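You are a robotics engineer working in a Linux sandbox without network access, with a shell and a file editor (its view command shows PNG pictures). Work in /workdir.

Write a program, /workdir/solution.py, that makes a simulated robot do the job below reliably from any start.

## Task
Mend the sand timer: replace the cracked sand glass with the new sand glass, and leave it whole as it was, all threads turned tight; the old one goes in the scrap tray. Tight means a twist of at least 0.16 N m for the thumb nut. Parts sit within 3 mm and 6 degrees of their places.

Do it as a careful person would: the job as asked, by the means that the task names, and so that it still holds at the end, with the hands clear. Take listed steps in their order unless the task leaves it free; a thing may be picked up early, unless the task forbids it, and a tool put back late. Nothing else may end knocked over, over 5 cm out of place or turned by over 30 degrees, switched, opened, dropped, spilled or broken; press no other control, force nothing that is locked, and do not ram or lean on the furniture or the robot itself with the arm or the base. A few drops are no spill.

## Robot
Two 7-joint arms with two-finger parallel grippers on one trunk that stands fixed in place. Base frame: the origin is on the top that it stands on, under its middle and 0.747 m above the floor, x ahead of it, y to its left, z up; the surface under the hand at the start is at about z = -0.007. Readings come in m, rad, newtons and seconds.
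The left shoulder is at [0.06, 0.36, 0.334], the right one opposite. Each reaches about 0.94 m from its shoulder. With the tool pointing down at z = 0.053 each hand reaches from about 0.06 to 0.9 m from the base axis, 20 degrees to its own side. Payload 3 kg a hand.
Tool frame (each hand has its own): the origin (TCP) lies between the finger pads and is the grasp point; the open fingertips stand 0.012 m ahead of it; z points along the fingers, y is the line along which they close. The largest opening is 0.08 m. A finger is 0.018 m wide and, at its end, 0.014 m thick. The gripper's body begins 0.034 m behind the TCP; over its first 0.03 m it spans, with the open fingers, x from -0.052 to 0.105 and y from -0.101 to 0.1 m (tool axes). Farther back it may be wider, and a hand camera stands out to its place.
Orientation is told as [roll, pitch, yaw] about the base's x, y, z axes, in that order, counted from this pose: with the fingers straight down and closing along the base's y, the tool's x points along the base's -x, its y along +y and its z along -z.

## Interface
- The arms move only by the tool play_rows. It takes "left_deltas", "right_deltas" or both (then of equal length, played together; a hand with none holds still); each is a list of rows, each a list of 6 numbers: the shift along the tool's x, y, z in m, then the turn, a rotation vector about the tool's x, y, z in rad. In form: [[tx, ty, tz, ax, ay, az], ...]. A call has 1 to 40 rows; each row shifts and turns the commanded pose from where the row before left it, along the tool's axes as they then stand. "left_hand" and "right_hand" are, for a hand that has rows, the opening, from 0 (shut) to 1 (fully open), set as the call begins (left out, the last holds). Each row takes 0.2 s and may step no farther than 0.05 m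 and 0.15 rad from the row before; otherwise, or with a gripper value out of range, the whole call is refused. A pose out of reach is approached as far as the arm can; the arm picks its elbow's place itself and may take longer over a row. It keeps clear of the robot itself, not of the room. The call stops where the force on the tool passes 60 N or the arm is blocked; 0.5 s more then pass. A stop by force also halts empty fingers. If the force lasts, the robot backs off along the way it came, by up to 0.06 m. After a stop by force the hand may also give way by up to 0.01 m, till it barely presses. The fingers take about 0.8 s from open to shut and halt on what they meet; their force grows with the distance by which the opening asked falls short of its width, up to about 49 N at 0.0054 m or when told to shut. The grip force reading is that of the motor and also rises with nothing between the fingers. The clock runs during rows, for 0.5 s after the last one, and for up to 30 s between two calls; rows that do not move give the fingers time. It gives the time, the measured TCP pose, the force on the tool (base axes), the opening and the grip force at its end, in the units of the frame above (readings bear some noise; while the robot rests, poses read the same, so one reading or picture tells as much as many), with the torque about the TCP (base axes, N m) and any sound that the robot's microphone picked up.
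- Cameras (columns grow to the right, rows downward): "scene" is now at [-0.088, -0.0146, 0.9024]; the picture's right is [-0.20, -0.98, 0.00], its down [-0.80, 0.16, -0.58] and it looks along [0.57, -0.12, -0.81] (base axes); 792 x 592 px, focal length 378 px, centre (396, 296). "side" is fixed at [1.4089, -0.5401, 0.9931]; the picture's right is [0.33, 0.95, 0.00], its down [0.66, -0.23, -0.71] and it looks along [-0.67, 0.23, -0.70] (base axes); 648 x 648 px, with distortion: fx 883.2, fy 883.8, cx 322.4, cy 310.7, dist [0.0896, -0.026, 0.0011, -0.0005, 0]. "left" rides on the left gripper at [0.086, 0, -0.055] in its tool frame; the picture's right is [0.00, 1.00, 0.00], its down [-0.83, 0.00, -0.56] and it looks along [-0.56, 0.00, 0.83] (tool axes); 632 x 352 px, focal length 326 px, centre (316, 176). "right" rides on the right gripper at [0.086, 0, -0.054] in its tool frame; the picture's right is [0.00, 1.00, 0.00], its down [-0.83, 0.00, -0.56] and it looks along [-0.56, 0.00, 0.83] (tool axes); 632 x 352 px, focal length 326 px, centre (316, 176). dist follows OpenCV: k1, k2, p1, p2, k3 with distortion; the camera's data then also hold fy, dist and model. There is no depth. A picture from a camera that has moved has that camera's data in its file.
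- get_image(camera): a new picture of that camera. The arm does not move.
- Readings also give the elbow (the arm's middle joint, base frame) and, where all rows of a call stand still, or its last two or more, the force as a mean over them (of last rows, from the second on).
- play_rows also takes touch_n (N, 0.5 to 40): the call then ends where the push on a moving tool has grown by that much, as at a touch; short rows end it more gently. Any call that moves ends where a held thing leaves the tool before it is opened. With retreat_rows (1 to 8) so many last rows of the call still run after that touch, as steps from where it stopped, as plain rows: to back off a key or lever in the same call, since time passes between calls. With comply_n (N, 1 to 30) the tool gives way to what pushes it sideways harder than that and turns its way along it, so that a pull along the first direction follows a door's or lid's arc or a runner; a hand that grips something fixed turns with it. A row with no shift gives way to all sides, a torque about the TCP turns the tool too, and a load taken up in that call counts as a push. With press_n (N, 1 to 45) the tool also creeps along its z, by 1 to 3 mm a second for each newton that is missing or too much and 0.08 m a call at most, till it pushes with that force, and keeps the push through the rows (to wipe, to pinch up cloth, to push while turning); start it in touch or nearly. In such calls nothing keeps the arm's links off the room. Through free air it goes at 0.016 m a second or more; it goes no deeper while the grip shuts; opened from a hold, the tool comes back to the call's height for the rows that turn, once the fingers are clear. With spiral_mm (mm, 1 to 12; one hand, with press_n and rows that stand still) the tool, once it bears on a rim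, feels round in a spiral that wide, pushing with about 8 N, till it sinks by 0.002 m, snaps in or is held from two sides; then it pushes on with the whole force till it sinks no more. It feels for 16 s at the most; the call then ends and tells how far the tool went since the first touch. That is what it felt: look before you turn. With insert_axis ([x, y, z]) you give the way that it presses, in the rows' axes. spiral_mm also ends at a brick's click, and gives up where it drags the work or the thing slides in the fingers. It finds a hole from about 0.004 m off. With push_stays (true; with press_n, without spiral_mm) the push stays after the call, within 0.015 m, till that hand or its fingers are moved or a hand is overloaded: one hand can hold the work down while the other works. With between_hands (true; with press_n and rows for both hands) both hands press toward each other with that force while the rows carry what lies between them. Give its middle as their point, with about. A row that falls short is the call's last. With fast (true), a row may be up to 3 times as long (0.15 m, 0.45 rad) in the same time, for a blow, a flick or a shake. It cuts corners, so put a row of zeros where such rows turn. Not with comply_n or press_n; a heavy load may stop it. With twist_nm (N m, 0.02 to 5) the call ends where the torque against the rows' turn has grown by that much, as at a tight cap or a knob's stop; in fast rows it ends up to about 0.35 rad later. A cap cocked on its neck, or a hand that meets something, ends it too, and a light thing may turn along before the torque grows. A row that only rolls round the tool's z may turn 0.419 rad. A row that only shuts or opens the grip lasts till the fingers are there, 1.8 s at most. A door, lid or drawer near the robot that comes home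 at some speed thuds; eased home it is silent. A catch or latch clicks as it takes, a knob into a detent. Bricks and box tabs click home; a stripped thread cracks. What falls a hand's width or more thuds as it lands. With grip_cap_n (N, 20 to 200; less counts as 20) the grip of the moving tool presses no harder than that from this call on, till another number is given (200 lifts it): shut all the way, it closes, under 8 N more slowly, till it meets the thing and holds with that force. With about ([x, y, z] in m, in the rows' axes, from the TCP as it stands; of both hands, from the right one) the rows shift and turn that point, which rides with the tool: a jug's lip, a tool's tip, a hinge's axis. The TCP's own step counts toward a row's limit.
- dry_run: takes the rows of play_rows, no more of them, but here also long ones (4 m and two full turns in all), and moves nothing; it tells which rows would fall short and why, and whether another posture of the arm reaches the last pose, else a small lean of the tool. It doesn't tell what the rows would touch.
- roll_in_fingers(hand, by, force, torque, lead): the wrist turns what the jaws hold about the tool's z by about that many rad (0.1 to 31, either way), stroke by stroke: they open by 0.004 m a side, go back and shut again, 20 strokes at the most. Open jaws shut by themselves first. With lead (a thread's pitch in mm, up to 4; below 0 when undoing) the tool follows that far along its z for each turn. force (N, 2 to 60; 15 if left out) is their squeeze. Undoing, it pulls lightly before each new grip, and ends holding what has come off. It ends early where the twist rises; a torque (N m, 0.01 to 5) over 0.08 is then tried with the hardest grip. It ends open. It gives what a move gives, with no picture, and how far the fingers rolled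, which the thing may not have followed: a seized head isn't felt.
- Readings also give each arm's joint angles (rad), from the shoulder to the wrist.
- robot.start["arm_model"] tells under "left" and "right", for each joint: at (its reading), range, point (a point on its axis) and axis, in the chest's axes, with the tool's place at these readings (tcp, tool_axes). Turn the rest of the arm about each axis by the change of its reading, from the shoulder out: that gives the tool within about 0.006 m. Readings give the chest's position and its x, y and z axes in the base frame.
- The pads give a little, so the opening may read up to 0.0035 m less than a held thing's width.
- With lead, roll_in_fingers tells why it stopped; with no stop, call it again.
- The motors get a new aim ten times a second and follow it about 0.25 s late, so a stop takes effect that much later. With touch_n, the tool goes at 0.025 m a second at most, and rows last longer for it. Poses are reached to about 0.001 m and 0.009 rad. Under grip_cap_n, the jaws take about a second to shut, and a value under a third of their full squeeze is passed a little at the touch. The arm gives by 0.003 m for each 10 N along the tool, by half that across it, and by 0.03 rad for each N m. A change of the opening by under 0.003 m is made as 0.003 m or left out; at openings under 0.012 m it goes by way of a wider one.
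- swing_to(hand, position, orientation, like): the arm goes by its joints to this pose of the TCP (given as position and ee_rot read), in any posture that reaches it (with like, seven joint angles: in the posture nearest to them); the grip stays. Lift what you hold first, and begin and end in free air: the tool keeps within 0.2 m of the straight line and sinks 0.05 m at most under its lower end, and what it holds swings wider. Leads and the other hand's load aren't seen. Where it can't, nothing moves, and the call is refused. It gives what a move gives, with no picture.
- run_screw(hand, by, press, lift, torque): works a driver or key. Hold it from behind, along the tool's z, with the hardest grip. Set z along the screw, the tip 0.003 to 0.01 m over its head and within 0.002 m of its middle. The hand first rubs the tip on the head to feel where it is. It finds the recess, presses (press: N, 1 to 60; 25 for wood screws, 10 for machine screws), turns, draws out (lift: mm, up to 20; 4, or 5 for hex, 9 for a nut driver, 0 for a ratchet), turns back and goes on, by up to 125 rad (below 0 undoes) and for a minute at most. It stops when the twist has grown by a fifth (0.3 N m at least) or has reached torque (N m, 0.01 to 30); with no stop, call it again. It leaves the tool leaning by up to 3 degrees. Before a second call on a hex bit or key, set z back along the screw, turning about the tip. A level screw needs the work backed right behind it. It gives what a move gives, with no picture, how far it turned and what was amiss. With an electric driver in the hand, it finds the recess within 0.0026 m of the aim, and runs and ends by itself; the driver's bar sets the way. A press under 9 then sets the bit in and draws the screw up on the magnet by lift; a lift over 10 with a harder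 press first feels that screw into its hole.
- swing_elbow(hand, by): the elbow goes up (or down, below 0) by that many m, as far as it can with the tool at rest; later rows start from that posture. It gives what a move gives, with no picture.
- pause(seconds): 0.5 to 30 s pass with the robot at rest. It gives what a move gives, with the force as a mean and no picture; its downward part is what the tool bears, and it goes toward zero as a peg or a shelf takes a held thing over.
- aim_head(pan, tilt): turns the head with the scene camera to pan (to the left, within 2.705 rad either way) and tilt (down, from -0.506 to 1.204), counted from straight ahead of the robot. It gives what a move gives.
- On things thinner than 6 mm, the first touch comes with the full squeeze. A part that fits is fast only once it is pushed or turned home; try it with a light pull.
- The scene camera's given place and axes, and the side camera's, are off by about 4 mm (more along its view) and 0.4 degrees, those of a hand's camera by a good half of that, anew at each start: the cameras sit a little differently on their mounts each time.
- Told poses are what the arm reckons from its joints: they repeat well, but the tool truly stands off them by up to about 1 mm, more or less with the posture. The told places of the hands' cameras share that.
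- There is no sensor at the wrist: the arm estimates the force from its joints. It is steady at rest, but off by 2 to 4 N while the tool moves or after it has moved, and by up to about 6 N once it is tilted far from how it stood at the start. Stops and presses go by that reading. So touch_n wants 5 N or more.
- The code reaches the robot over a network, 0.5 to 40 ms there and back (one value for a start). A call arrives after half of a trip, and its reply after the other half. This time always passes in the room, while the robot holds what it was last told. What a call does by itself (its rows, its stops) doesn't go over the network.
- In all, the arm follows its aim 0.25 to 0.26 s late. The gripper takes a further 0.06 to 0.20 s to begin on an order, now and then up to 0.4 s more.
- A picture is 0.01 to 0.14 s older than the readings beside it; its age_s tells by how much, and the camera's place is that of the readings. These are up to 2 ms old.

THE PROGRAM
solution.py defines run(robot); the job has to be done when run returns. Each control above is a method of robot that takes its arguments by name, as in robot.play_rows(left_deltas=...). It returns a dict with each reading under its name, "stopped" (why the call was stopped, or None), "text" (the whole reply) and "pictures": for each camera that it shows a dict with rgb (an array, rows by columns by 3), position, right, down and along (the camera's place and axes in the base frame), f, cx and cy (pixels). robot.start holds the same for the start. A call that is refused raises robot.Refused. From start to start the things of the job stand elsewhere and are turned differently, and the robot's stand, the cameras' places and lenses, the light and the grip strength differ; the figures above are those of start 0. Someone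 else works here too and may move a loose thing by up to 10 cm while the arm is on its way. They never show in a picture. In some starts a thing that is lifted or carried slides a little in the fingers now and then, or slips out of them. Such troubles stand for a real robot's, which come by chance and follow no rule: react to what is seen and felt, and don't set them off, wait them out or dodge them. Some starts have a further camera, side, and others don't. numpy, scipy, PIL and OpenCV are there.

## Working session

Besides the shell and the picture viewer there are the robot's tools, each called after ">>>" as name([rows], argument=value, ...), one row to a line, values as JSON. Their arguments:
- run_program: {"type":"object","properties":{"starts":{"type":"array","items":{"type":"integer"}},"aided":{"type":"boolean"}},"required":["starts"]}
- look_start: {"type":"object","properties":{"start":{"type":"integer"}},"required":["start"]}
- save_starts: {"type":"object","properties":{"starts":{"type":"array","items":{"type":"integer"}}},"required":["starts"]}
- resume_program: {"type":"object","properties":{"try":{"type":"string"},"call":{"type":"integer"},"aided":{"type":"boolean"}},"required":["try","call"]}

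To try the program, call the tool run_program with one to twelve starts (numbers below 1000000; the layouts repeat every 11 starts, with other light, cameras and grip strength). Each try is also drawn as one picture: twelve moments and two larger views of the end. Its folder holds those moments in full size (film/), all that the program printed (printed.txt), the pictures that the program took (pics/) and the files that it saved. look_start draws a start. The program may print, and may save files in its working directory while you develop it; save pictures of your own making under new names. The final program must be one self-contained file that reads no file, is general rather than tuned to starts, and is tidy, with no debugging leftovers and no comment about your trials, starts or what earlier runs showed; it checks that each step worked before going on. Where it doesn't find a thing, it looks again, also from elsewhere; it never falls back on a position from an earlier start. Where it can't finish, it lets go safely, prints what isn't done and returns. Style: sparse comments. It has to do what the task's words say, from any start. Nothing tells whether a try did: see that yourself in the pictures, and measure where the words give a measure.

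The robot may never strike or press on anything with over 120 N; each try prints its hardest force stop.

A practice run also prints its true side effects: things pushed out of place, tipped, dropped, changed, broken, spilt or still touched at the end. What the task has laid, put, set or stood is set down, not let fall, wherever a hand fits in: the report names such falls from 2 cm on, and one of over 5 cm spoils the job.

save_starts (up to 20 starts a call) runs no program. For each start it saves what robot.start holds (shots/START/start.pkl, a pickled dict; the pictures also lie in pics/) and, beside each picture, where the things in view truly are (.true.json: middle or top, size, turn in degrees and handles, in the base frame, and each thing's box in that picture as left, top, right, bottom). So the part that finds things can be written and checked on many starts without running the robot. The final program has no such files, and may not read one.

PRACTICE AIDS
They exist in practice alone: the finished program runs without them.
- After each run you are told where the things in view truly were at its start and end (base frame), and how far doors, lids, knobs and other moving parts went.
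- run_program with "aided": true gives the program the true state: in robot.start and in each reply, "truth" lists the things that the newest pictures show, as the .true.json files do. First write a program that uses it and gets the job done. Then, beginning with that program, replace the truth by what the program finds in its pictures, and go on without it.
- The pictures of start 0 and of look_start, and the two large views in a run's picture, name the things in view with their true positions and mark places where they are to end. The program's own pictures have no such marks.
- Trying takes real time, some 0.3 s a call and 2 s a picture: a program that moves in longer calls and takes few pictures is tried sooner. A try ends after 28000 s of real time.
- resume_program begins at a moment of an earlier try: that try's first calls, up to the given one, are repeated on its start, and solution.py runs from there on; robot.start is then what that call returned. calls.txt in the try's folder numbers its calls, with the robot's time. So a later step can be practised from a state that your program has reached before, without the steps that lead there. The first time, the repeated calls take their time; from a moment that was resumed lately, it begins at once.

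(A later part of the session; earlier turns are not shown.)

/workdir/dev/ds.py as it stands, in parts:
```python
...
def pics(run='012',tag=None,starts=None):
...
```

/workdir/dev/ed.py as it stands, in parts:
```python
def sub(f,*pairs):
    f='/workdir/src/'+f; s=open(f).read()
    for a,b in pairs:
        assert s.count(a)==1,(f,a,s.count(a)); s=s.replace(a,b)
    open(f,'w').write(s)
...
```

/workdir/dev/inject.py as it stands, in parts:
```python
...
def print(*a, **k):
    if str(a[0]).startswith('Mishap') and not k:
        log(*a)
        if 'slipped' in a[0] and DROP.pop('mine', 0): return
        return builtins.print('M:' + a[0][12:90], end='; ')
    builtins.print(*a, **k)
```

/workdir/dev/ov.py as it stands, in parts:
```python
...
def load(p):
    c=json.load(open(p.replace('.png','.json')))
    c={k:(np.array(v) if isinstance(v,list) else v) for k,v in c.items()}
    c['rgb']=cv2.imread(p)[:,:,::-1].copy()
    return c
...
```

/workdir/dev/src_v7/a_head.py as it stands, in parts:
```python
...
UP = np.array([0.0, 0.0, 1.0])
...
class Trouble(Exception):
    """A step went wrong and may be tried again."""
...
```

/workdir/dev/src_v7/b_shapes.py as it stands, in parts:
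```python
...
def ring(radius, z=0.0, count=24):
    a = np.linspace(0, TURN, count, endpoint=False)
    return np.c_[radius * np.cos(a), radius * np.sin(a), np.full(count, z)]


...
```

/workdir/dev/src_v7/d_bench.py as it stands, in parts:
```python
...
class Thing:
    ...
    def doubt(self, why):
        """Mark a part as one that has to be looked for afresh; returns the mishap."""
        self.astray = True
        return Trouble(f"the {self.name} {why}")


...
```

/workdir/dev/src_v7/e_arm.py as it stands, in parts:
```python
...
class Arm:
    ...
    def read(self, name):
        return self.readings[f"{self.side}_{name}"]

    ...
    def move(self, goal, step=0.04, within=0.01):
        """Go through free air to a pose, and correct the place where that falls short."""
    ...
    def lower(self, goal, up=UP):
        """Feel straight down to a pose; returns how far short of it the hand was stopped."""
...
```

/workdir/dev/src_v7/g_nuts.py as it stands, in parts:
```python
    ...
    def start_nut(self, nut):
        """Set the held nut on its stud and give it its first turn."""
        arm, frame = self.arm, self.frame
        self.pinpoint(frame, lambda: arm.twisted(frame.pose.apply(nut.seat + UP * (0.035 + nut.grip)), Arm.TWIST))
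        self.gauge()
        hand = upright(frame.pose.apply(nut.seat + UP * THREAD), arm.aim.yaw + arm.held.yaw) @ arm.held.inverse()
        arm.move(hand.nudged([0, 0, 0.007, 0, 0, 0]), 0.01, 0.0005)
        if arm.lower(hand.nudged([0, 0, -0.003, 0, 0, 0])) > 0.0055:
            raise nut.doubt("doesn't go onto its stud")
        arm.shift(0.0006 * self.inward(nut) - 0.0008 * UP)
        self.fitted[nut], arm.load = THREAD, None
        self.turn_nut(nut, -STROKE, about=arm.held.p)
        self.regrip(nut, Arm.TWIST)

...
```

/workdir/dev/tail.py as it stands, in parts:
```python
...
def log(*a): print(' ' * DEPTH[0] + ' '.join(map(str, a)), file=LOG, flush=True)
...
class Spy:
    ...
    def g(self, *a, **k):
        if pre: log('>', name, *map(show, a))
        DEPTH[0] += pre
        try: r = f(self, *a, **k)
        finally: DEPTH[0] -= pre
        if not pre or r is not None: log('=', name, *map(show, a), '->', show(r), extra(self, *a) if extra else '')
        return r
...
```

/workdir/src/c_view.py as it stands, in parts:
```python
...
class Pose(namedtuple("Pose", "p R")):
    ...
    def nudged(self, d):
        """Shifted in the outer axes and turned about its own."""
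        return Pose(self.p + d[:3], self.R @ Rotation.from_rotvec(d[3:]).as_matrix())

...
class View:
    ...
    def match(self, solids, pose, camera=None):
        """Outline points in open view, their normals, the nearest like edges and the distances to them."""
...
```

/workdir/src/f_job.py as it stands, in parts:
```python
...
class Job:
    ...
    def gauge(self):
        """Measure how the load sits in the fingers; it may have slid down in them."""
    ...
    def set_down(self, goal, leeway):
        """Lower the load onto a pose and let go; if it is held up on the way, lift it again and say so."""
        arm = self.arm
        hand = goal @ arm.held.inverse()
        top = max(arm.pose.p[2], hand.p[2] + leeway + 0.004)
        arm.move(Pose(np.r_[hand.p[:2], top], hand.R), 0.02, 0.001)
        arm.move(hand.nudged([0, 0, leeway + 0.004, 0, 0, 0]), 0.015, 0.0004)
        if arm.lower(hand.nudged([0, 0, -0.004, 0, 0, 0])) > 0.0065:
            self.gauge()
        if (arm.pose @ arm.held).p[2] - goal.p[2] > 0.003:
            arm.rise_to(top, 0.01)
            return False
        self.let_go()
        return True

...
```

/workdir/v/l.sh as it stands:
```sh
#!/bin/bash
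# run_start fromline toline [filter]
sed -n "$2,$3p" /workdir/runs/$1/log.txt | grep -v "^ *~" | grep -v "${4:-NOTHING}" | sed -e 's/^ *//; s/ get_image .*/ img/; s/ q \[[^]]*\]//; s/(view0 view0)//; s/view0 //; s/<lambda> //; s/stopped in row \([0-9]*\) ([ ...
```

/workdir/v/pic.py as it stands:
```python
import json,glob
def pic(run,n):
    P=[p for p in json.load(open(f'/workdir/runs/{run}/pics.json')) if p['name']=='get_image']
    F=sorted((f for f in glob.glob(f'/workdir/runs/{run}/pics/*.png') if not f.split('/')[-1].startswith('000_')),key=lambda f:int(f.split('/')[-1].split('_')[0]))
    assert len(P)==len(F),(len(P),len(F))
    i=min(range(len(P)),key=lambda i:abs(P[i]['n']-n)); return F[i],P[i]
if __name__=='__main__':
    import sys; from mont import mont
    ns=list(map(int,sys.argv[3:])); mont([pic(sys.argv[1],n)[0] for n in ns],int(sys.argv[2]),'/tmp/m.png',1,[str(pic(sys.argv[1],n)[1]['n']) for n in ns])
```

```bash
cd /workdir && cat > /tmp/jump.py <<'EOF'
import json,glob,re,numpy as np
for d in sorted(glob.glob('/workdir/runs/0[234]*')):
    try: P=json.load(open(d+'/pics.json'))
    except: continue
    L={}
    for l in open(d+'/log.txt'):
        m=re.match(r' *\. (\d+) t(\d+) ([lr]) .*> p \[([^]]*)\].* o([\d.]+) g(-?\d+)',l)
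        if m: L[int(m[1])]=(m[2],m[3],np.array(eval(m[4]))/1000,float(m[5]),int(m[6]))
    prev=None
    for p in P:
        if not p['truth']: continue
        T=[t for t in p['truth'] if 'centre' in t]
        if prev:
            grip=any(L[n][4]>5 for n in range(prev[0]-2,p['n']+1) if n in L)
            if not grip:
                for name in {t['name'] for t in T}:
                    A=[np.array(t['centre']) for t in prev[1] if t['name']==name]; B=[np.array(t['centre']) for t in T if t['name']==name]
                    if len(A)==len(B):
                        for a,b in zip(A,B):
                            if np.linalg.norm(a-b)>0.025 and abs(a[2]-b[2])<0.002 and not any(t.get('tilt') for t in T):
                                ns=[n for n in range(prev[0]-2,p['n']+1) if n in L]
                                print(d[14:],prev[0],p['n'],name,(a*1000).round(),((b-a)*1000).round(),[(L[n][0],int(np.linalg.norm(L[n][2]-a)*1000)) for n in ns])
        prev=p['n'],T
EOF
python /tmp/jump.py | cut -c1-220
```

```text
020_start1 570 572 thumb nut [ 660. -551.    8.] [78. 20.  0.] [('829', 491), ('836', 82), ('838', 65)]
044_start23 714 716 thumb nut [ 720. -480.    8.] [54. 49.  0.] [('1023', 84), ('1025', 65)]
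044_start26 927 929 thumb nut [ 559. -300.    8.] [-22. -49.   0.] [('1323', 77), ('1326', 65)]
044_start31 861 864 thumb nut [460. 181.   1.] [-55.   9.   0.] [('1215', 66), ('1216', 66), ('1219', 65)]
046_start47 749 754 thumb nut [418. -94.   6.] [45. 57.  0.] [('1122', 126), ('1126', 126), ('1127', 126), ('1131', 117), ('1132', 66)]
046_start51 1138 1146 cork cup [499. 560.   1.] [ 10. -56.   0.] [('1857', 67), ('1858', 28), ('1861', 17), ('1862', 17), ('1862', 17), ('1864', 62), ('1865', 62), ('1867', 221)]
046_start52 336 338 thumb nut [ 720. -299.    0.] [30. 74.  0.] [('531', 116), ('534', 66)]
047_start40 802 804 thumb nut [420. -99.   5.] [51. 55.  0.] [('1170', 86), ('1173', 67)]
```

```bash
cd /workdir && for a in "044_start28 1290 1330" "044_start31 1408 1445" "044_start32 1292 1330" "046_start45 1538 1575" "046_start53 1538 1575"; do echo "## $a"; W=140 v/l.sh $a | grep -v "^[0-9]\|swing"; done
```

```text
## 044_start28 1290 1330
. 602 img
= offset view602 cracked glass [482.1,-268.2,-2.6]y-90.2t0.3 (0 0.012) -> [0.0,0.0,0.0] 
= set_down [481.2,-268.8,-4.4]y-90.0 0.004 -> True 
> calibrate
> seek timer
. 611 img
= recognise view611 timer 0.14 -> True s0.79 [431.2,-56.6,-8.4]y-5.8
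. 614 img
. 616 img
. 618 img
> take new glass
## 044_start31 1408 1445
. 664 img
= offset view664 new glass [444.9,-51.7,22.5]y29.8 (0 0.012) -> [0.0,0.5,0.0] 
= set_down [444.3,-52.6,20.3]y29.7 0.01 -> True 
> calibrate
> seek timer
. 672 img
= recognise view672 timer 0.14 -> True s0.67 [440.3,-54.9,-9.7]y-0.7
. 675 img
. 677 img
. 679 img
> take cup
## 044_start32 1292 1330
. 601 img
= offset view601 cracked glass [513.9,-150.5,-0.2]y44.8t0.1 (0 0.012) -> [-0.5,0.0,0.0] 
= set_down [513.6,-151.3,-2.1]y44.6 0.004 -> True 
> calibrate
> seek timer
. 609 img
= recognise view609 timer 0.14 -> True s0.78 [501.4,66.4,-6.1]y12.8
. 612 img
. 614 img
. 616 img
> take new glass
## 046_start45 1538 1575
. 715 img
= look_round [590.3,-305.2,-0.9] 0.1384 -> (view704 view708 view712 view715) 
HUNT 1 top p s0.84 e0.9 t179/180 r177 z13 10s
= locate top plate 0.2 -> [590.7,-304.8,24.5]y-180.0t179.7 
= seated top plate -> False 
= handy top plate -> False 
> calibrate
> seek timer
. 722 img
= recognise view722 timer 0.14 -> True s0.67 [450.7,-196.0,-2.8]y22.4
. 725 img
. 727 img
. 729 img
## 046_start53 1538 1575
> locate cup 0.06
> look_round [539.5,158.9,-9.6] 0.26
> calibrate
> seek timer
. 731 img
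= recognise view731 timer 0.14 -> True s0.67 [442.1,-41.3,-9.6]y-1.9
. 734 img
. 736 img
. 738 img
. 743 img
```

```bash
cd /workdir && cat > /tmp/e.py <<'EOF'
exec(open('/workdir/dev/ed.py').read())
sub('g_nuts.py',
('''        arm.move(hand.nudged([0, 0, 0.007, 0, 0, 0]), 0.01, 0.0005)
        if arm.lower(hand.nudged([0, 0, -0.003, 0, 0, 0])) > 0.0055:
            raise nut.doubt("doesn't go onto its stud")
''','''        for start in [UP * 0.007, *ring(0.0012, 0.007, 6)]:
            arm.move(Pose(hand.p + start, hand.R), 0.01, 0.0005)
            short = arm.lower(hand.nudged([0, 0, -0.003, 0, 0, 0]))
            if short < 0.0055:
                break
        else:
            raise nut.doubt("doesn't go onto its stud")
        if short < 0.001:
            raise Trouble(f"the {nut.name} doesn't meet its stud")
'''),
('"""Set the held nut on its stud and give it its first turn."""','"""Set the held nut on its stud, feeling round if it lands on the tip, and give it its first turn."""'))
sub('f_job.py',
('''        if arm.lower(hand.nudged([0, 0, -0.004, 0, 0, 0])) > 0.0065:
            self.gauge()
        if (arm.pose @ arm.held).p[2] - goal.p[2] > 0.003:
''','''        if arm.lower(hand.nudged([0, 0, -0.004, 0, 0, 0])) > 0.0065:
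            self.gauge()
        if abs((arm.pose @ arm.held).p[2] - goal.p[2]) > 0.003:
'''),
('"""Lower the load onto a pose and let go; if it is held up on the way, lift it again and say so."""','"""Lower the load onto a pose and let go; if it is held up sooner or not at all, lift it again and say so."""'))
EOF
python /tmp/e.py; ./mk.sh dev/tail.py dev/inject.py
```

```text
1909 solution.py
```

>>> run_program(starts=[33,34,36,37,39,41,42,43], aided=true)

```text
start 33: the program ran to its end; ended at 1537 s after 1064 calls; force stops 0; side effects: none; picture: runs/048_start33/film.png
truly, at the start (base frame, m): timer frame middle [0.501, -0.275, 0.078], turned 107.0 degrees; new sand glass middle [0.351, 0.007, 0.059], turned 42.0 degrees; top plate middle [0.501, -0.275, 0.157], turned 107.0 degrees; thumb nut middle [0.458, -0.288, 0.164], turned 107.0 degrees; thumb nut middle [0.534, -0.306, 0.164], turned 107.0 degrees; thumb nut middle [0.511, -0.232, 0.164], turned 107.0 degrees; cracked sand glass middle [0.501, -0.275, 0.081], turned 107.0 degrees; scrap tray top [0.726, -0.397, -0.003], turned 141.0 degrees; timer leaflet middle [0.331, -0.377, 0.126], turned 131.0 degrees; spares board middle [0.322, 0.069, 0.0], turned 137.0 degrees
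truly, at the end (base frame, m): timer frame middle [0.517, -0.288, 0.078], turned 140.0 degrees; new sand glass middle [0.517, -0.287, 0.081], turned -43.0 degrees; top plate middle [0.517, -0.287, 0.157], turned 139.0 degrees; thumb nut middle [0.22, 0.221, 0.003], turned 49.0 degrees; thumb nut middle [0.561, -0.296, 0.164], turned 145.0 degrees; thumb nut middle [0.502, -0.246, 0.164], turned 145.0 degrees; cracked sand glass middle [0.728, -0.397, 0.055], turned 165.0 degrees; scrap tray top [0.726, -0.397, -0.003], turned 141.0 degrees; polishing cloth middle [0.055, 0.171, 0.02], its own corners [[0.076, 0.171, -0.006], [-0.023, 0.226, 0.001], [0.077, 0.111, 0.046], [0.117, 0.069, -0.006]], 19% lying open; spares board middle [0.322, 0.069, 0.0], turned 137.0 degrees
M:top plate slipped out of the fingers; top p s79 e2.0 t0/0 r237 z12; M:top plate can't be gripped; top p s78 e1.7 t0/0 r183 z12; M:right arm doesn't reach [0.22 0.22 0.25]; M:right arm doesn't reach [0.23 0.21 0.29]; M:right arm doesn't reach [0.23 0.21 0.3 ]; M:right arm doesn't reach [0.23 0.21 0.3 ]; M:right arm doesn't reach [0.23 0.21 0.3 ]; M:right arm doesn't reach [0.23 0.21 0.3 ]; M:right arm doesn't reach [0.23 0.21 0.3 ]; M:right arm doesn't reach [0.23 0.21 0.3 ]; M:right arm doesn't reach [0.23 0.21 0.3 ]; M:right arm doesn't reach [0.23 0.21 0.3 ]; M:right arm doesn't reach [0.23 0.21 0.3 ]; M:right arm doesn't reach [0.23 0.21 0.3 ]; M:right arm doesn't reach [0.23 0.21 0.3 ]; M:right arm doesn't reach [0.23 0.21 0.3 ]; FAILED 1050 1537.1 Stuck(Trouble("the right arm doesn't reach [0.23 0.21 0.3 ]")) ~~~~~~~~~~~^^^^^^^^^^^

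start 34: the program ran to its end; ended at 2394 s after 1484 calls; force stops 0; side effects: timer cracked on the floor; timer nut0 on the floor; scrap tray was pushed out of place; scrap tray was dropped, not set down; picture: runs/048_start34/film.png
truly, at the start (base frame, m): timer frame middle [0.441, -0.2, 0.083], turned 115.0 degrees; new sand glass middle [0.322, -0.063, 0.064], turned 76.0 degrees; top plate middle [0.441, -0.2, 0.161], turned 115.0 degrees; thumb nut middle [0.401, -0.219, 0.168], turned 115.0 degrees; thumb nut middle [0.478, -0.225, 0.168], turned 115.0 degrees; thumb nut middle [0.445, -0.155, 0.168], turned 115.0 degrees; cracked sand glass middle [0.441, -0.2, 0.086], turned 115.0 degrees; scrap tray top [0.67, -0.399, 0.002], turned 137.0 degrees; scrap tray middle [0.67, -0.399, 0.013], turned 137.0 degrees
truly, at the end (base frame, m): timer frame middle [0.329, -0.173, 0.083], turned -96.0 degrees; new sand glass middle [0.328, -0.173, 0.086], turned 104.0 degrees; top plate middle [0.329, -0.173, 0.161], turned -96.0 degrees; thumb nut middle [0.668, -0.248, -0.732], turned -92.0 degrees; thumb nut middle [0.374, -0.178, 0.168], turned -20.0 degrees; thumb nut middle [0.311, -0.132, 0.168], turned 154.0 degrees; cracked sand glass middle [1.064, -0.032, -0.719], turned -63.0 degrees; scrap tray top [0.626, -0.142, 0.002], turned -131.0 degrees
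M:first thumb nut slipped out of the fingers; first s91 e0.6 t89/90 r315 z15; first s80 e0.7 t89/90 r244 z15; first s92 e0.5 t89/90 r244 z15; first s74 e0.8 t89/90 r454 z15; first s82 e0.3 t90/90 r454 z15; first s65 e0.5 t97/90 r428 z15; first s72 e0.5 t91/90 r428 z15; first s57 e11.4 t92/83 r262 z26; first s55 e6.4 t166/83 r262 z26; first s57 e6.3 t169/83 r265 z26; first s26 e157.2 t88/19 r142 z17; first s78 e0.7 t90/90 r161 z15; first s75 e2.1 t88/90 r163 z11; first s82 e1.0 t89/90 r163 z11; first s88 e0.7 t0/0 r414 z10; first s94 e0.6 t0/0 r414 z10; M:third thumb nut isn't where it was; third s36 e762.2 t101/180 r346 z-729; third s35 e759.7 t95/180 r346 z-729; third s52 e809.7 t89/180 r346 z-729; third s35 e772.1 t92/180 r346 z-729; ["the first thumb nut hasn't been tightened", "the second thumb nut hasn't been tightened", "the third thumb nut hasn't been tightened"] []
FAILED 1484 2394.3 Stuck('the third thumb nut is nowhere to be seen') ~^^^^^^^^^^^^^^^

start 36: the program ran to its end; ended at 1839 s after 1261 calls; force stops 0; side effects: none; picture: runs/048_start36/film.png
truly, at the start (base frame, m): timer frame middle [0.544, 0.058, 0.081], turned 61.0 degrees; new sand glass middle [0.501, 0.269, 0.062], turned -107.0 degrees; top plate middle [0.544, 0.058, 0.16], turned 61.0 degrees; thumb nut middle [0.504, 0.079, 0.167], turned 61.0 degrees; thumb nut middle [0.545, 0.013, 0.167], turned 61.0 degrees; thumb nut middle [0.582, 0.081, 0.167], turned 61.0 degrees; cracked sand glass middle [0.544, 0.058, 0.084], turned 61.0 degrees; scrap tray top [0.497, -0.222, 0.0], turned 103.0 degrees; spares board middle [0.509, 0.312, 0.003], turned 89.0 degrees; scrap tray middle [0.497, -0.222, 0.011], turned 103.0 degrees
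truly, at the end (base frame, m): timer frame middle [0.544, 0.056, 0.081], turned 61.0 degrees; new sand glass middle [0.544, 0.056, 0.084], turned -47.0 degrees; top plate middle [0.545, 0.056, 0.16], turned 62.0 degrees; thumb nut middle [0.504, 0.078, 0.167], turned 21.0 degrees; thumb nut middle [0.545, 0.011, 0.167], turned 16.0 degrees; thumb nut middle [0.582, 0.08, 0.167], turned 119.0 degrees; cracked sand glass middle [0.501, -0.221, 0.058], turned -45.0 degrees; scrap tray top [0.497, -0.222, 0.0], turned 103.0 degrees; polishing cloth middle [0.352, 0.603, 0.023], its own corners [[0.367, 0.587, -0.003], [0.336, 0.697, 0.004], [0.325, 0.545, 0.049], [0.323, 0.487, -0.003]], 19% lying open
M:first thumb nut stands too close to something; first s91 e2.2 t0/0 r154 z9; first s89 e1.9 t0/0 r169 z9; first s93 e1.7 t0/0 r169 z9; [] [0.38, 0.43, 0.46]
done 1261 calls 1839.2 s

start 37: the program ran to its end; ended at 1794 s after 1215 calls; force stops 0; side effects: none; picture: runs/048_start37/film.png
truly, at the start (base frame, m): timer frame middle [0.36, 0.055, 0.083], turned 123.0 degrees; new sand glass middle [0.419, 0.228, 0.064], turned 56.0 degrees; top plate middle [0.36, 0.054, 0.161], turned 123.0 degrees; thumb nut middle [0.322, 0.03, 0.168], turned 123.0 degrees; thumb nut middle [0.4, 0.034, 0.168], turned 123.0 degrees; thumb nut middle [0.357, 0.099, 0.168], turned 123.0 degrees; cracked sand glass middle [0.36, 0.055, 0.086], turned 123.0 degrees; scrap tray top [0.414, -0.284, 0.002], turned 112.0 degrees; scrap tray middle [0.414, -0.284, 0.013], turned 112.0 degrees; spares board middle [0.439, 0.283, 0.005], turned 97.0 degrees
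truly, at the end (base frame, m): timer frame middle [0.361, 0.056, 0.083], turned 123.0 degrees; new sand glass middle [0.361, 0.055, 0.086], turned 45.0 degrees; top plate middle [0.362, 0.055, 0.161], turned 123.0 degrees; thumb nut middle [0.323, 0.031, 0.168], turned -159.0 degrees; thumb nut middle [0.401, 0.035, 0.168], turned 81.0 degrees; thumb nut middle [0.358, 0.101, 0.168], turned 77.0 degrees; cracked sand glass middle [0.414, -0.284, 0.06], turned 60.0 degrees; scrap tray top [0.414, -0.284, 0.002], turned 112.0 degrees
[] [0.4, 0.43, 0.46]
done 1215 calls 1794.0 s

start 39: the program ran to its end; ended at 1834 s after 1249 calls; force stops 0; side effects: none; picture: runs/048_start39/film.png
truly, at the start (base frame, m): timer frame middle [0.425, -0.062, 0.077], turned 112.0 degrees; new sand glass middle [0.54, 0.219, 0.058], turned 4.0 degrees; top plate middle [0.425, -0.062, 0.155], turned 112.0 degrees; thumb nut middle [0.383, -0.079, 0.162], turned 112.0 degrees; thumb nut middle [0.46, -0.089, 0.162], turned 112.0 degrees; thumb nut middle [0.431, -0.017, 0.162], turned 112.0 degrees; cracked sand glass middle [0.425, -0.062, 0.08], turned 112.0 degrees; scrap tray top [0.502, -0.276, -0.004], turned 67.0 degrees; scrap tray middle [0.502, -0.276, 0.007], turned 67.0 degrees
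truly, at the end (base frame, m): timer frame middle [0.425, -0.061, 0.077], turned 113.0 degrees; new sand glass middle [0.426, -0.06, 0.08], turned 11.0 degrees; top plate middle [0.425, -0.06, 0.155], turned 113.0 degrees; thumb nut middle [0.383, -0.078, 0.162], turned 120.0 degrees; thumb nut middle [0.461, -0.088, 0.162], turned 27.0 degrees; thumb nut middle [0.431, -0.016, 0.162], turned 21.0 degrees; cracked sand glass middle [0.501, -0.276, 0.054], turned 60.0 degrees; scrap tray top [0.502, -0.276, -0.004], turned 67.0 degrees; polishing cloth middle [0.359, 0.565, 0.019], its own corners [[0.374, 0.549, -0.007], [0.343, 0.658, 0.0], [0.332, 0.507, 0.044], [0.33, 0.448, -0.007]], 19% lying open
M:cup stands too close to something; cup s1.13 e1.2 t0/0 r163 z5; cup s99 e2.3 t2/0 r182 z5; cup s1.08 e0.8 t0/0 r182 z5; [] [0.33, 0.35, 0.35]
done 1249 calls 1834.3 s

start 41: the program ran to its end; ended at 1002 s after 642 calls; force stops 0; side effects: none; picture: runs/048_start41/film.png
truly, at the start (base frame, m): timer frame middle [0.498, -0.215, 0.075], turned 59.0 degrees; new sand glass middle [0.362, -0.012, 0.056], turned -26.0 degrees; top plate middle [0.498, -0.215, 0.154], turned 59.0 degrees; thumb nut middle [0.459, -0.192, 0.161], turned 59.0 degrees; thumb nut middle [0.497, -0.26, 0.16], turned 59.0 degrees; thumb nut middle [0.537, -0.193, 0.161], turned 59.0 degrees; cracked sand glass middle [0.498, -0.215, 0.078], turned 59.0 degrees; scrap tray top [0.661, -0.448, -0.006], turned 126.0 degrees; timer leaflet middle [0.249, -0.305, 0.123], turned 130.0 degrees; spares board middle [0.33, 0.028, -0.003], turned 119.0 degrees; scrap tray middle [0.661, -0.448, 0.005], turned 126.0 degrees
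truly, at the end (base frame, m): timer frame middle [0.5, -0.215, 0.075], turned 16.0 degrees; new sand glass middle [0.362, -0.012, 0.056], turned -26.0 degrees; cork cup middle [0.74, -0.3, -0.004], turned 61.0 degrees; top plate middle [0.7, -0.62, 0.003], turned 34.0 degrees; thumb nut middle [0.801, -0.379, 0.0], turned 130.0 degrees; thumb nut middle [0.601, -0.58, 0.0], turned 131.0 degrees; thumb nut middle [0.741, -0.52, 0.0], turned -108.0 degrees; cracked sand glass middle [0.304, -0.187, 0.014], turned -151.0 degrees; scrap tray top [0.661, -0.448, -0.006], turned 126.0 degrees
M:cracked glass slipped out of the fingers; crack s48 e0.6 t89/90 r198 z23; ["the cracked glass isn't in the scrap tray", "the new glass isn't in its place", "the cup isn't in its place", "the top plate isn't in its place", "the first thumb nut hasn't been tightened", "the second thumb nut hasn't been tightened", "the third thumb nut hasn't been tightened"] []
FAILED 642 1001.6 Stuck("the cracked glass can't be gripped as it lies") ~~~~~~~~~~~~~~^^^^^^^^^^^^

start 42: the program ran to its end; ended at 1905 s after 1300 calls; force stops 0; side effects: none; picture: runs/048_start42/film.png
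truly, at the start (base frame, m): timer frame middle [0.448, -0.053, 0.076], turned 48.0 degrees; new sand glass middle [0.372, 0.283, 0.057], turned 82.0 degrees; top plate middle [0.448, -0.053, 0.154], turned 48.0 degrees; thumb nut middle [0.415, -0.023, 0.161], turned 48.0 degrees; thumb nut middle [0.439, -0.097, 0.161], turned 48.0 degrees; thumb nut middle [0.491, -0.039, 0.161], turned 48.0 degrees; cracked sand glass middle [0.448, -0.053, 0.079], turned 48.0 degrees; scrap tray top [0.517, -0.245, -0.005], turned 63.0 degrees; scrap tray middle [0.517, -0.245, 0.006], turned 63.0 degrees
truly, at the end (base frame, m): timer frame middle [0.538, 0.006, 0.076], turned 48.0 degrees; new sand glass middle [0.539, 0.006, 0.079], turned 132.0 degrees; top plate middle [0.538, 0.006, 0.154], turned 49.0 degrees; thumb nut middle [0.505, 0.036, 0.161], turned 58.0 degrees; thumb nut middle [0.529, -0.038, 0.161], turned -131.0 degrees; thumb nut middle [0.581, 0.02, 0.161], turned -65.0 degrees; cracked sand glass middle [0.516, -0.243, 0.053], turned -60.0 degrees; scrap tray top [0.517, -0.245, -0.005], turned 63.0 degrees
M:second thumb nut stands too close to something; secon s97 e2.2 t0/0 r302 z10; secon s90 e2.9 t0/0 r157 z10; secon s95 e1.6 t0/0 r157 z10; [] [0.34, 0.34, 0.38]
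done 1300 calls 1904.7 s

start 43: the program ran to its end; ended at 1838 s after 1255 calls; force stops 0; side effects: none; picture: runs/048_start43/film.png
truly, at the start (base frame, m): timer frame middle [0.503, 0.062, 0.079], turned 133.0 degrees; new sand glass middle [0.433, 0.357, 0.06], turned 76.0 degrees; top plate middle [0.503, 0.062, 0.157], turned 133.0 degrees; thumb nut middle [0.47, 0.031, 0.164], turned 133.0 degrees; thumb nut middle [0.546, 0.049, 0.164], turned 133.0 degrees; thumb nut middle [0.493, 0.106, 0.164], turned 133.0 degrees; cracked sand glass middle [0.503, 0.062, 0.082], turned 133.0 degrees; scrap tray top [0.514, -0.151, -0.002], turned 130.0 degrees; spares board middle [0.418, 0.416, 0.001], turned 95.0 degrees; scrap tray middle [0.514, -0.151, 0.009], turned 130.0 degrees
truly, at the end (base frame, m): timer frame middle [0.503, 0.062, 0.079], turned 133.0 degrees; new sand glass middle [0.502, 0.062, 0.082], turned 79.0 degrees; top plate middle [0.503, 0.062, 0.157], turned 133.0 degrees; thumb nut middle [0.47, 0.031, 0.164], turned 101.0 degrees; thumb nut middle [0.546, 0.049, 0.164], turned 89.0 degrees; thumb nut middle [0.492, 0.106, 0.164], turned -59.0 degrees; cracked sand glass middle [0.514, -0.151, 0.056], turned 75.0 degrees; scrap tray top [0.514, -0.151, -0.002], turned 130.0 degrees
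M:second thumb nut slipped out of the fingers; secon s88 e1.1 t0/0 r78 z10; secon s93 e0.8 t0/0 r340 z10; secon s96 e1.0 t0/0 r340 z10; [] [0.39, 0.35, 0.35]
done 1255 calls 1838.0 s
```

```bash
cd /workdir; grep -n "Mishap\|^> \|^ > \|free_place\|> pick_up\|> lay_down\|HUNT" runs/048_start34/log.txt | sed 's/thumb nut/n/; s/  */ /g' | cut -c1-150 | sed -n 14,120p
```

```text
348: > unscrew first n
574:> park first n
575: = free_place top plate () [640.0,-580.0,-2.9]y6.2
576: = free_place cup () [680.0,-220.0,-2.9]y39.7
577: = free_place first n () [720.0,-500.0,-2.9]y87.0
594: > let_go
606:> take second n
607: > unscrew second n
830:> park second n
831: = free_place top plate () [640.0,-580.0,-2.9]y6.2
832: = free_place cup () [680.0,-200.0,-2.9]y41.5
833: = free_place second n () [260.0,200.0,-2.9]y97.3
850: > let_go
862:> take third n
863: > unscrew third n
1093:> park third n
1094: = free_place top plate () [640.0,-580.0,-2.9]y6.2
1095: = free_place cup () [700.0,-240.0,-2.9]y37.6
1096: = free_place third n () [680.0,-160.0,-2.9]y98.9
1114: > let_go
1126:> take top plate
1154:> park top plate
1155: = free_place top plate () [640.0,-580.0,-2.9]y6.2
1173: > let_go
1185:> take cup
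1215:> park cup
1216: = free_place cup () [700.0,-240.0,-2.9]y109.6
1236: > let_go
1248:> take cracked glass
1280:> scrap cracked glass
1306: > let_go
1318:> take new glass
1351:> fit new glass
1381: > let_go
1393:> take cup
1422:> fit cup
1452: > let_go
1464:> take top plate
1493:> fit top plate
1516: > let_go
1528:> screw_on first n
1529: > take first n
1557: > start_nut first n
1562:Mishap: the first n slipped out of the fingers
1569:> screw_on first n
1570: > recover first n
1593: HUNT 2 first s0.87 e0.3 t88/90 r315 z15 8s
1619: HUNT 1 first s0.91 e0.6 t89/90 r315 z15 2s
1657: > pick_up first n (0.05081 [740.8,-363.5,19.7]y75.0t10.0 0.023 0.08 [1.8,0.0,-16.3]y0.0t10.0)
1672: > lay_down first n
1673: = free_place first n ([1.0,-0.0,16.4]y0.0t10.0) [700.0,-240.0,-2.9]y37.6
1715: HUNT 1 first s0.80 e0.7 t89/90 r244 z15 2s
1741: HUNT 1 first s0.92 e0.5 t89/90 r244 z15 2s
1745: > pick_up first n (1.048 [685.2,-242.4,19.3]y17.2t9.9 0.023 0.037 [10.3,0.0,-7.8]y0.0t80.0)
1759: > lay_down first n
1760: = free_place first n ([4.7,-0.0,19.8]y0.0t55.0) [720.0,-560.0,-2.9]y100.2
1798: HUNT 1 first s0.74 e0.8 t89/90 r454 z15 3s
1820: HUNT 1 first s0.82 e0.3 t90/90 r454 z15 2s
1829: > pick_up first n (0.8459 [715.4,-573.5,19.1]y102.8t15.3 0.023 0.037 [14.5,0.0,-9.9]y0.0t75.0)
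1843: > lay_down first n
1844: = free_place first n ([3.2,-0.0,21.5]y0.0t55.0) [640.0,-580.0,-2.9]y78.2
1883: HUNT 1 first s0.65 e0.5 t97/90 r428 z15 3s
1909: HUNT 1 first s0.72 e0.5 t91/90 r428 z15 2s
1917: > pick_up first n (1.761 [637.4,-587.9,19.2]y79.8t3.1 0.023 0.037 [14.9,0.0,-4.7]y180.0t95.0)
1931: > lay_down first n
1932: = free_place first n ([-4.5,-0.0,17.5]y0.0t5.0 [-5.0,0.0,25.0]y0.0t20.1) [340.0,40.0,-2.9]y118.0
1982: HUNT 1 first s0.57 e11.4 t92/83 r262 z26 2s
2010: HUNT 1 first s0.55 e6.4 t166/83 r262 z26 2s
2014: > pick_up first n (2.576 [335.2,37.0,27.9]y-144.1t27.1 0.023 0.037 [2.9,0.0,-1.9]y180.0t145.0)
2064: HUNT 2 first s0.58 e11.7 t92/83 r264 z26 8s
2088: HUNT 1 first s0.57 e6.3 t169/83 r265 z26 2s
2092: > pick_up first n (2.771 [330.7,36.0,28.0]y115.4t27.0 0.023 0.037 [2.1,0.0,-1.5]y180.0t155.0)
2106: > lay_down first n
2107: = free_place first n ([9.4,-0.0,17.8]y0.0t50.0 [-5.0,0.0,25.0]y0.0t20.1) [380.0,40.0,-2.9]y78.3
2145: HUNT 1 first s0.26 e157.2 t88/19 r142 z17 2s
2165: HUNT 2 first s0.65 e5.6 t99/90 r161 z15 7s
2194: HUNT 1 first s0.78 e0.7 t90/90 r161 z15 2s
2203: > pick_up first n (3.406 [586.0,-124.8,19.3]y-30.9t9.5 0.023 0.037 [14.8,0.0,-3.4]y180.0t100.0)
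2219: > lay_down first n
2220: = free_place first n ([-4.0,-0.0,17.4]y0.0t10.0 [-5.0,0.0,25.0]y0.0t20.1) [540.0,-60.0,-2.9]y-104.2
2261: HUNT 1 first s0.75 e2.1 t88/90 r163 z11 2s
2287: HUNT 1 first s0.82 e1.0 t89/90 r163 z11 2s
2297: > pick_up first n (0.9865 [538.2,-55.7,14.6]y73.5t39.8 0.023 0.037 [-11.5,0.0,-15.6]y0.0t50.0)
2315: > lay_down first n
2316: = free_place first n ([-1.3,-0.0,23.2]y0.0t30.0) [680.0,-540.0,-2.9]y136.9
2355: HUNT 1 first s0.88 e0.7 t0/0 r414 z10 2s
2375: HUNT 1 first s0.94 e0.6 t0/0 r414 z10 2s
2381: > take first n
2412: > start_nut first n
2603:> screw_on second n
2604: > take second n
2632: > start_nut second n
2809:> screw_on third n
2810: > take third n
2840:Mishap: the third n isn't where it was
2845:> screw_on third n
2846: > recover third n
2868: HUNT 2 third s0.34 e751.7 t93/180 r346 z-729 7s
2888: HUNT 2 third s0.37 e762.8 t73/180 r346 z-729 7s
2908: HUNT 1 third s0.36 e762.2 t101/180 r346 z-729 2s
2932: HUNT 2 third s0.53 e754.8 t86/180 r346 z-729 7s
2953: HUNT 1 third s0.35 e759.7 t95/180 r346 z-729 2s
2974: HUNT 2 third s0.47 e809.4 t170/180 r346 z-729 7s
2996: HUNT 1 third s0.52 e809.7 t89/180 r346 z-729 2s
3020: HUNT 2 third s0.29 e740.8 t99/180 r346 z-729 9s
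3038: HUNT 2 third s0.35 e742.4 t92/180 r346 z-729 7s
3056: HUNT 2 third s0.47 e774.2 t93/180 r346 z-729 7s
```

```bash
cd /workdir && cat > v/track.py <<'EOF'
import json,sys,numpy as np
run=sys.argv[1]; last={}
for p in json.load(open(f'/workdir/runs/{run}/pics.json')):
    for t in p['truth'] or []:
        if any(k in t['name'] for k in sys.argv[2:]):
            c=np.array(t.get('centre') or t.get('top'))[:2] if (t.get('centre') or t.get('top')) else None
            if c is not None and (t['name'] not in last or np.linalg.norm(c-last[t['name']][0])>0.012):
                print(last.get(t['name'],[0,0])[1],'->',p['n'],t['name'],c,t.get('yaw'),t.get('tilt')); last[t['name']]=[c,p['n']]
            elif c is not None: last[t['name']][1]=p['n']
EOF
python v/track.py 048_start34 tray frame cracked; echo; python v/track.py 048_start42 tray frame
```

```text
0 -> 3 timer frame [ 0.441 -0.2  ] 115.0 0
0 -> 3 cracked sand glass [ 0.441 -0.2  ] 115.0 0
0 -> 3 scrap tray [ 0.67  -0.399] 137.0 None
588 -> 597 cracked sand glass [ 0.621 -0.39 ] 146.0 0
597 -> 601 cracked sand glass [ 0.669 -0.399] 165.0 0
715 -> 729 cracked sand glass [ 0.662 -0.176] -151.0 90
771 -> 791 cracked sand glass [ 1.064 -0.032] -63.0 90
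771 -> 791 scrap tray [ 0.624 -0.218] 103.0 None
813 -> 822 scrap tray [ 0.686 -0.604] -168.0 None
822 -> 831 scrap tray [ 0.692 -0.637] -168.0 None
854 -> 863 scrap tray [ 0.592 -0.605] 170.0 None
864 -> 873 scrap tray [ 0.586 -0.647] 169.0 None
895 -> 905 timer frame [ 0.326 -0.167] -99.0 0
895 -> 905 scrap tray [ 0.337 -0.044] -152.0 None
990 -> 999 scrap tray [0.337 0.032] 170.0 None
999 -> 1009 scrap tray [0.249 0.133] 64.0 None
1009 -> 1011 scrap tray [ 0.27  -0.051] 134.0 None
1011 -> 1013 scrap tray [ 0.57  -0.086] -132.0 None
1013 -> 1015 scrap tray [ 0.619 -0.13 ] -132.0 None
1092 -> 1103 scrap tray [ 0.626 -0.142] -131.0 None

0 -> 3 timer frame [ 0.448 -0.053] 48.0 0
0 -> 3 scrap tray [ 0.517 -0.245] 63.0 None
851 -> 858 timer frame [ 0.458 -0.029] -11.0 0
860 -> 867 timer frame [ 0.521 -0.022] -100.0 0
1036 -> 1043 timer frame [0.538 0.007] -143.0 0
```

```bash
cd /workdir && W=170 v/l.sh 048_start34 1528 1580; grep "\. \(715\|729\) get" runs/048_start34/log.txt | cut -c1-260; W=170 v/l.sh 048_start34 1657 1690; cd v; python pic.py 048_start34 2 712 715 729 740
```

```text
> screw_on first thumb nut
> take first thumb nut
708 _hand=0.4375 [445.5,-200.1,226.8] [-0.1,-0.1,-13.4] F [-0.7,0.5,1.1] Tz-0.14 H [-0.2,0.1,1.7] o35.1 g0
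709 [720.8,-499.6,124.7] [-0.1,-0.1,30.1] F [-0.5,0.4,0.2] Tz-0.11 H [0.0,0.1,1.8] o35.1 g0
710 [720.7,-500.1,92.7] [-0.1,-0.1,30.1] F [-0.4,0.1,0.9] Tz0.03 H [-0.1,0.1,1.9] o35.1 g0
. 711 img
= recognise view711 first n0.008 -> True s0.77 [720.8,-499.8,-2.9]y142.5
712 [720.6,-500.1,92.4] [0.1,0.0,120.0] F [-0.1,-1.1,0.5] Tz-0.08 H [-0.2,0.2,1.5] o35.1 g0
. 713 swing_to right [-0.23,0.69,0.02,1.70,-0.02,0.75,-2.29]
714 [720.6,-499.8,73.5] [0.0,-0.2,119.8] F [-0.5,-0.9,0.5] Tz-0.12 H [0.4,0.1,1.8] o35.1 g0
. 715 img
= pinpoint first nstation -> (view711 view715) [720.5,-500.0,-2.9]y142.5 ERR[-0.5,0.0,-0.9]y-0.0 t0
716 [720.8,-500.1,33.5] [0.0,-0.2,119.8] F [-0.3,-0.4,1.0] Tz0.06 H [0.3,0.2,1.9] o35.1 g0
717 [720.4,-499.7,13.7] [0.0,-0.2,119.8] F [0.5,0.7,1.4] Tz-0.02 H [0.4,0.0,1.9] o35.1 g0
= lower [720.5,-500.0,13.6]y120.0 -> 0.0001 
718 _hand=0 [720.3,-499.7,13.6] [0.0,-0.2,119.8] F [0.4,0.8,1.5] Tz-0.02 H [0.2,0.2,1.9] o22.8 g63
= grasp first n-> True 
719 [720.8,-499.8,38.2] [0.0,-0.2,119.8] F [0.6,0.2,-1.2] Tz-0.17 H [0.2,0.2,1.8] o22.7 g62
720 [720.2,-499.6,57.7] [0.0,-0.2,119.8] F [-1.5,-0.9,-1.5] Tz-0.21 H [0.2,0.2,1.9] o22.7 g62
> start_nut first thumb nut
721 [720.7,-499.9,111.9] [0.0,-0.2,119.8] F [-0.3,-0.6,-0.8] Tz-0.18 H [0.4,0.0,2.0] o22.7 g62
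722 [679.7,-407.4,143.4] [0.1,0.2,117.3] F [1.2,-1.2,0.4] Tz-0.05 H [0.1,0.1,1.8] o0.0 g46 heard: thud, thud stopped in row 4 (right hand): the held thing left the tool; 
Mishap: the first nslipped out of the fingers
723 [679.8,-407.3,143.5] [0.1,0.0,117.4] F [1.1,-1.6,0.2] Tz-0.02 H [0.2,0.0,1.8] o0.0 g46
724 _hand=0.0875 [679.8,-407.3,143.4] [0.1,0.0,117.4] F [1.1,-1.5,0.3] Tz-0.02 H [0.1,0.1,1.9] o6.0 g0
725 [679.7,-406.9,188.1] [0.1,0.0,117.4] F [-0.3,0.2,-0.3] Tz-0.11 H [0.2,-0.1,1.8] o6.0 g0
> screw_on first thumb nut
> recover first thumb nut
> locate first n0.2
> look_round [679.9,-407.9,-2.9] 0.26
726 _hand=1 [679.7,-406.8,188.0] [0.1,0.0,117.4] F [-0.2,0.2,-0.3] Tz-0.11 H [0.3,-0.1,1.9] o79.9 g0
727 [679.7,-407.3,224.4] [0.2,0.0,117.4] F [0.0,-1.0,-0.4] Tz-0.12 H [0.1,-0.1,1.9] o79.9 g0
728 [748.2,-423.9,257.3] [0.1,20.1,165.6] F [0.2,-1.1,1.5] Tz0.01 H [0.1,0.1,1.8] o79.9 g0
. 729 img
730 [676.0,-478.0,256.5] [0.1,19.9,80.2] F [-0.2,-0.7,2.2] Tz0.06 H [0.2,0.0,1.8] o79.9 g0
  . 715 get_image right timer[446,-200,83]y139 new s[447,-200,86]y-23 top p[446,-200,161]y139 thumb[682,-160,8]y-6 thumb[721,-500,8]y-12 thumb[260,200,8]y-7 crack[671,-398,60]y165
    . 729 get_image right timer[446,-200,83]y139 new s[447,-200,86]y-23 top p[446,-200,161]y139 thumb[682,-160,8]y-6 thumb[718,-359,13]y120t90 thumb[260,200,8]y-7 crack[662,-176,21]y-151t90
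> pick_up first n(0.05081 [740.8,-363.5,19.7]y75.0t10.0 0.023 0.08 [1.8,0.0,-16.3]y0.0t10.0)
772 _hand=1 [516.2,-609.4,419.8] [-0.1,-0.1,-28.7] F [-0.8,0.6,0.2] Tz-0.06 H [1.3,0.6,-0.2] o79.9 g0
773 [744.3,-350.1,167.5] [0.0,10.0,74.9] F [1.2,-0.9,0.8] Tz0.08 H [1.1,1.0,-0.6] o79.9 g0
774 [744.7,-350.2,97.8] [0.0,10.0,74.8] F [0.6,0.1,0.1] Tz0.06 H [1.2,1.0,-0.7] o79.9 g0
775 [740.5,-363.8,19.7] [0.0,9.9,74.8] F [-1.6,0.1,0.5] Tz0.07 H [1.0,1.1,-0.6] o79.9 g0
776 [740.5,-363.8,19.7] [0.0,9.9,74.8] F [-1.6,0.1,0.5] Tz0.08 H [1.2,1.2,-0.5] o79.9 g0
= lower [740.8,-363.5,19.7]y75.0t10.0 [44.9,167.7,984.8] -> -4.871e-05 
777 _hand=0 [740.8,-363.7,20.6] [0.7,10.0,74.9] F [-1.0,0.4,2.5] Tz-0.02 H [1.0,1.0,-0.6] o30.9 g62
778 [744.5,-349.9,98.0] [-0.2,9.8,74.8] F [0.6,-0.2,-2.4] Tz-0.15 H [1.2,1.0,-0.5] o30.7 g62
> lay_down first thumb nut
= free_place first n([1.0,-0.0,16.4]y0.0t10.0) [700.0,-240.0,-2.9]y37.6
779 [744.6,-350.0,98.1] [-0.2,9.8,74.8] F [0.4,-0.2,-2.4] Tz-0.15 H [1.2,1.1,-0.7] o30.7 g62
780 [700.3,-239.2,67.9] [0.0,9.9,37.4] F [0.0,-1.6,1.3] Tz-0.06 H [1.0,1.1,-0.9] o30.7 g62
781 [703.2,-238.3,66.1] [0.8,9.5,37.7] F [-1.1,-1.6,15.2] Tz0.02 H [1.1,1.2,-0.9] o30.8 g62
782 [703.2,-238.9,65.3] [1.2,9.2,37.8] F [0.3,-1.5,21.7] Tz0.00 H [1.2,1.1,-0.9] o30.9 g62
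783 [702.7,-238.8,63.9] [1.5,9.0,37.9] F [0.6,-3.2,28.2] Tz-0.03 H [1.2,1.3,-1.0] o31.1 g62
784 [703.3,-238.4,65.0] [2.0,8.8,38.1] F [-0.1,-0.5,3.0] Tz-0.13 H [-0.1,0.2,-0.4] o30.9 g62 TOUCH3
= lower [700.8,-239.4,9.5]y37.6t10.0 -> 0.05549 
785 _hand=0.5862 [702.9,-238.8,63.0] [1.7,9.2,38.0] F [-0.2,0.0,0.2] Tz-0.05 H [0.0,0.1,-0.4] o46.9 g0
786 [703.5,-237.9,123.2] [1.7,9.1,38.0] F [1.0,-0.1,-0.2] Tz-0.17 H [0.1,0.2,-0.5] o46.9 g0 heard: thud, thud, thud, thud
```

```bash
cd /workdir && n=$(grep -n "\. 842 " runs/048_start42/log.txt | cut -d: -f1); W=150 v/l.sh 048_start42 $n $((n+62)); grep -h "= follow" runs/048_*/log.txt | awk '{for(i=1;i<=NF;i++) if($i=="->") if ($(i+1)>0.25 || $(i+1)<-0.25) print}' | sed 's/  */ /g' | cut -c1-150
```

```text
. 842 img
= follow first n(view840 view842) -> -0.001049 s0.46 rise 1.11 nut [493.6,-58.8,152.2]y-8.6 ERR[-1.9,-0.1,-0.6]y0.4 t0
= nut_rise first n(view840 view842) -> 0.001793 
843 [493.5,-58.6,169.1] [0.1,0.0,45.9] F [-0.4,0.9,1.4] Tz0.04 H [0.5,-0.1,0.2] o29.2 g0
844 _hand=0 [493.8,-59.1,169.0] [0.1,0.0,45.9] F [1.8,-1.1,-0.1] Tz-0.05 H [0.5,-0.1,0.3] o22.9 g65
845 [493.7,-59.1,169.0] [0.0,0.1,46.0] F [3.2,0.2,3.3] Tz-0.04 H [0.5,-0.1,0.2] o22.9 g65
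846 [494.0,-59.1,168.2] [0.0,0.3,136.1] F [2.8,-0.2,6.2] Tz-0.05 H [0.5,0.0,0.2] o22.9 g65
847 [494.4,-59.2,168.0] [0.1,0.1,136.1] F [1.2,0.0,6.6] Tz0.05 H [0.6,-0.1,0.2] o22.9 g65
848 _hand=0.3625 [494.5,-59.1,167.9] [0.1,0.1,136.2] F [-0.6,0.2,2.5] Tz0.03 H [0.6,0.0,0.2] o28.9 g0
. 849 img
= offset view849 first n[494.5,-59.1,151.5]y0.0 -> [1.0,0.0,0.0] 
850 [493.5,-59.4,166.0] [-0.1,0.2,46.3] F [-1.1,0.4,2.3] Tz-0.02 H [0.5,-0.1,0.3] o28.9 g0
. 851 img
= follow first n(view849 view851) -> 0.008345 s0.62 rise 0.36 nut [493.9,-58.4,151.5]y-8.1 ERR[-1.7,-0.1,-0.6]y0.9 t0
= nut_rise first n(view849 view851) -> 0.000828 
852 [493.1,-58.7,167.3] [-0.1,0.2,46.1] F [-1.0,-0.8,1.1] Tz0.07 H [0.5,-0.1,0.3] o28.9 g0
853 _hand=0 [494.0,-59.1,167.3] [-0.1,0.3,46.1] F [1.2,-2.6,1.3] Tz0.04 H [0.5,-0.1,0.3] o22.2 g65
854 [493.9,-59.1,167.3] [-0.1,0.2,46.1] F [2.0,-3.3,4.2] Tz0.09 H [0.6,-0.1,0.3] o22.2 g65
855 [491.8,-58.3,167.2] [0.0,-0.2,-14.0] F [-4.0,2.0,7.2] Tz0.03 H [0.5,0.0,0.2] o22.2 g65
856 [491.4,-58.5,167.1] [0.1,-0.3,-13.9] F [-2.0,0.9,6.7] Tz0.04 H [0.5,-0.1,0.3] o22.2 g66
857 _hand=0.3625 [491.4,-58.5,167.1] [0.1,-0.3,-13.9] F [-0.3,0.1,2.9] Tz0.06 H [0.5,-0.1,0.4] o29.2 g0
. 858 img
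= offset view858 first n[491.4,-58.5,151.3]y0.0 -> [1.0,0.0,0.0] 
859 [491.0,-58.1,166.0] [0.0,0.1,45.9] F [0.8,-0.5,2.8] Tz0.07 H [0.5,0.0,0.3] o29.2 g0
. 860 img
= follow first n(view858 view860) -> -0.5622 s0.57 rise 0.19 nut [491.4,-58.1,151.3]y-40.3 ERR[-0.9,-0.0,-0.6]y0.7 t0
= nut_rise first n(view858 view860) -> 0.001117 
861 [491.2,-58.0,167.9] [0.0,0.1,46.0] F [-0.5,0.5,1.3] Tz-0.06 H [0.5,-0.1,0.3] o29.2 g0
862 _hand=0 [491.6,-58.4,167.9] [0.1,0.2,46.0] F [1.1,-1.4,1.7] Tz-0.02 H [0.5,-0.1,0.3] o22.9 g66
863 [491.6,-58.3,167.9] [0.0,0.2,46.0] F [2.1,-1.5,5.5] Tz0.06 H [0.5,-0.1,0.3] o22.9 g66
864 [491.3,-57.1,167.7] [-0.1,-0.2,-44.2] F [0.4,2.7,7.1] Tz0.07 H [0.5,-0.1,0.2] o22.9 g65
865 [491.3,-57.1,167.7] [0.0,-0.2,-44.2] F [-1.5,0.9,7.2] Tz0.20 H [0.5,-0.1,0.3] o22.9 g65
866 _hand=0.3625 [491.3,-57.1,167.7] [0.0,-0.2,-44.2] F [-1.0,0.1,2.0] Tz0.10 H [0.5,-0.1,0.3] o28.9 g0
. 867 img
= offset view867 first n[491.3,-57.1,151.3]y0.0 -> [1.0,0.0,0.0] 
868 [491.2,-57.5,165.7] [-0.1,-0.2,46.2] F [-0.1,-0.5,1.3] Tz0.00 H [0.5,-0.1,0.3] o28.9 g0
. 869 img
= follow first n(view867 view869) -> -1.555 s0.68 rise 0.17 nut [491.7,-57.1,151.3]y-129.4 ERR[-0.7,-0.3,-0.6]y0.6 t0
= nut_rise first n(view867 view869) -> 0.0007626 
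870 [490.8,-57.3,210.8] [-0.1,-0.2,46.2] F [0.5,0.5,1.1] Tz0.10 H [0.5,-0.1,0.3] o28.9 g0
> screw_on second thumb nut
 = follow first thumb nut (view858 view860) -> -0.5622 s0.57 rise 0.19 nut [491.4,-58.1,151.3]y-40.3 ERR[-0.9,-0.0,-0.6]y0.7 t0
 = follow first thumb nut (view867 view869) -> -1.555 s0.68 rise 0.17 nut [491.7,-57.1,151.3]y-129.4 ERR[-0.7,-0.3,-0.6]y0.6 t0
 = follow second thumb nut (view1043 view1045) -> -0.7579 s0.56 rise 0.15 nut [564.4,-29.8,151.3]y-173.1 ERR[-0.6,-0.8,-0.6]y-0.1 t0
```

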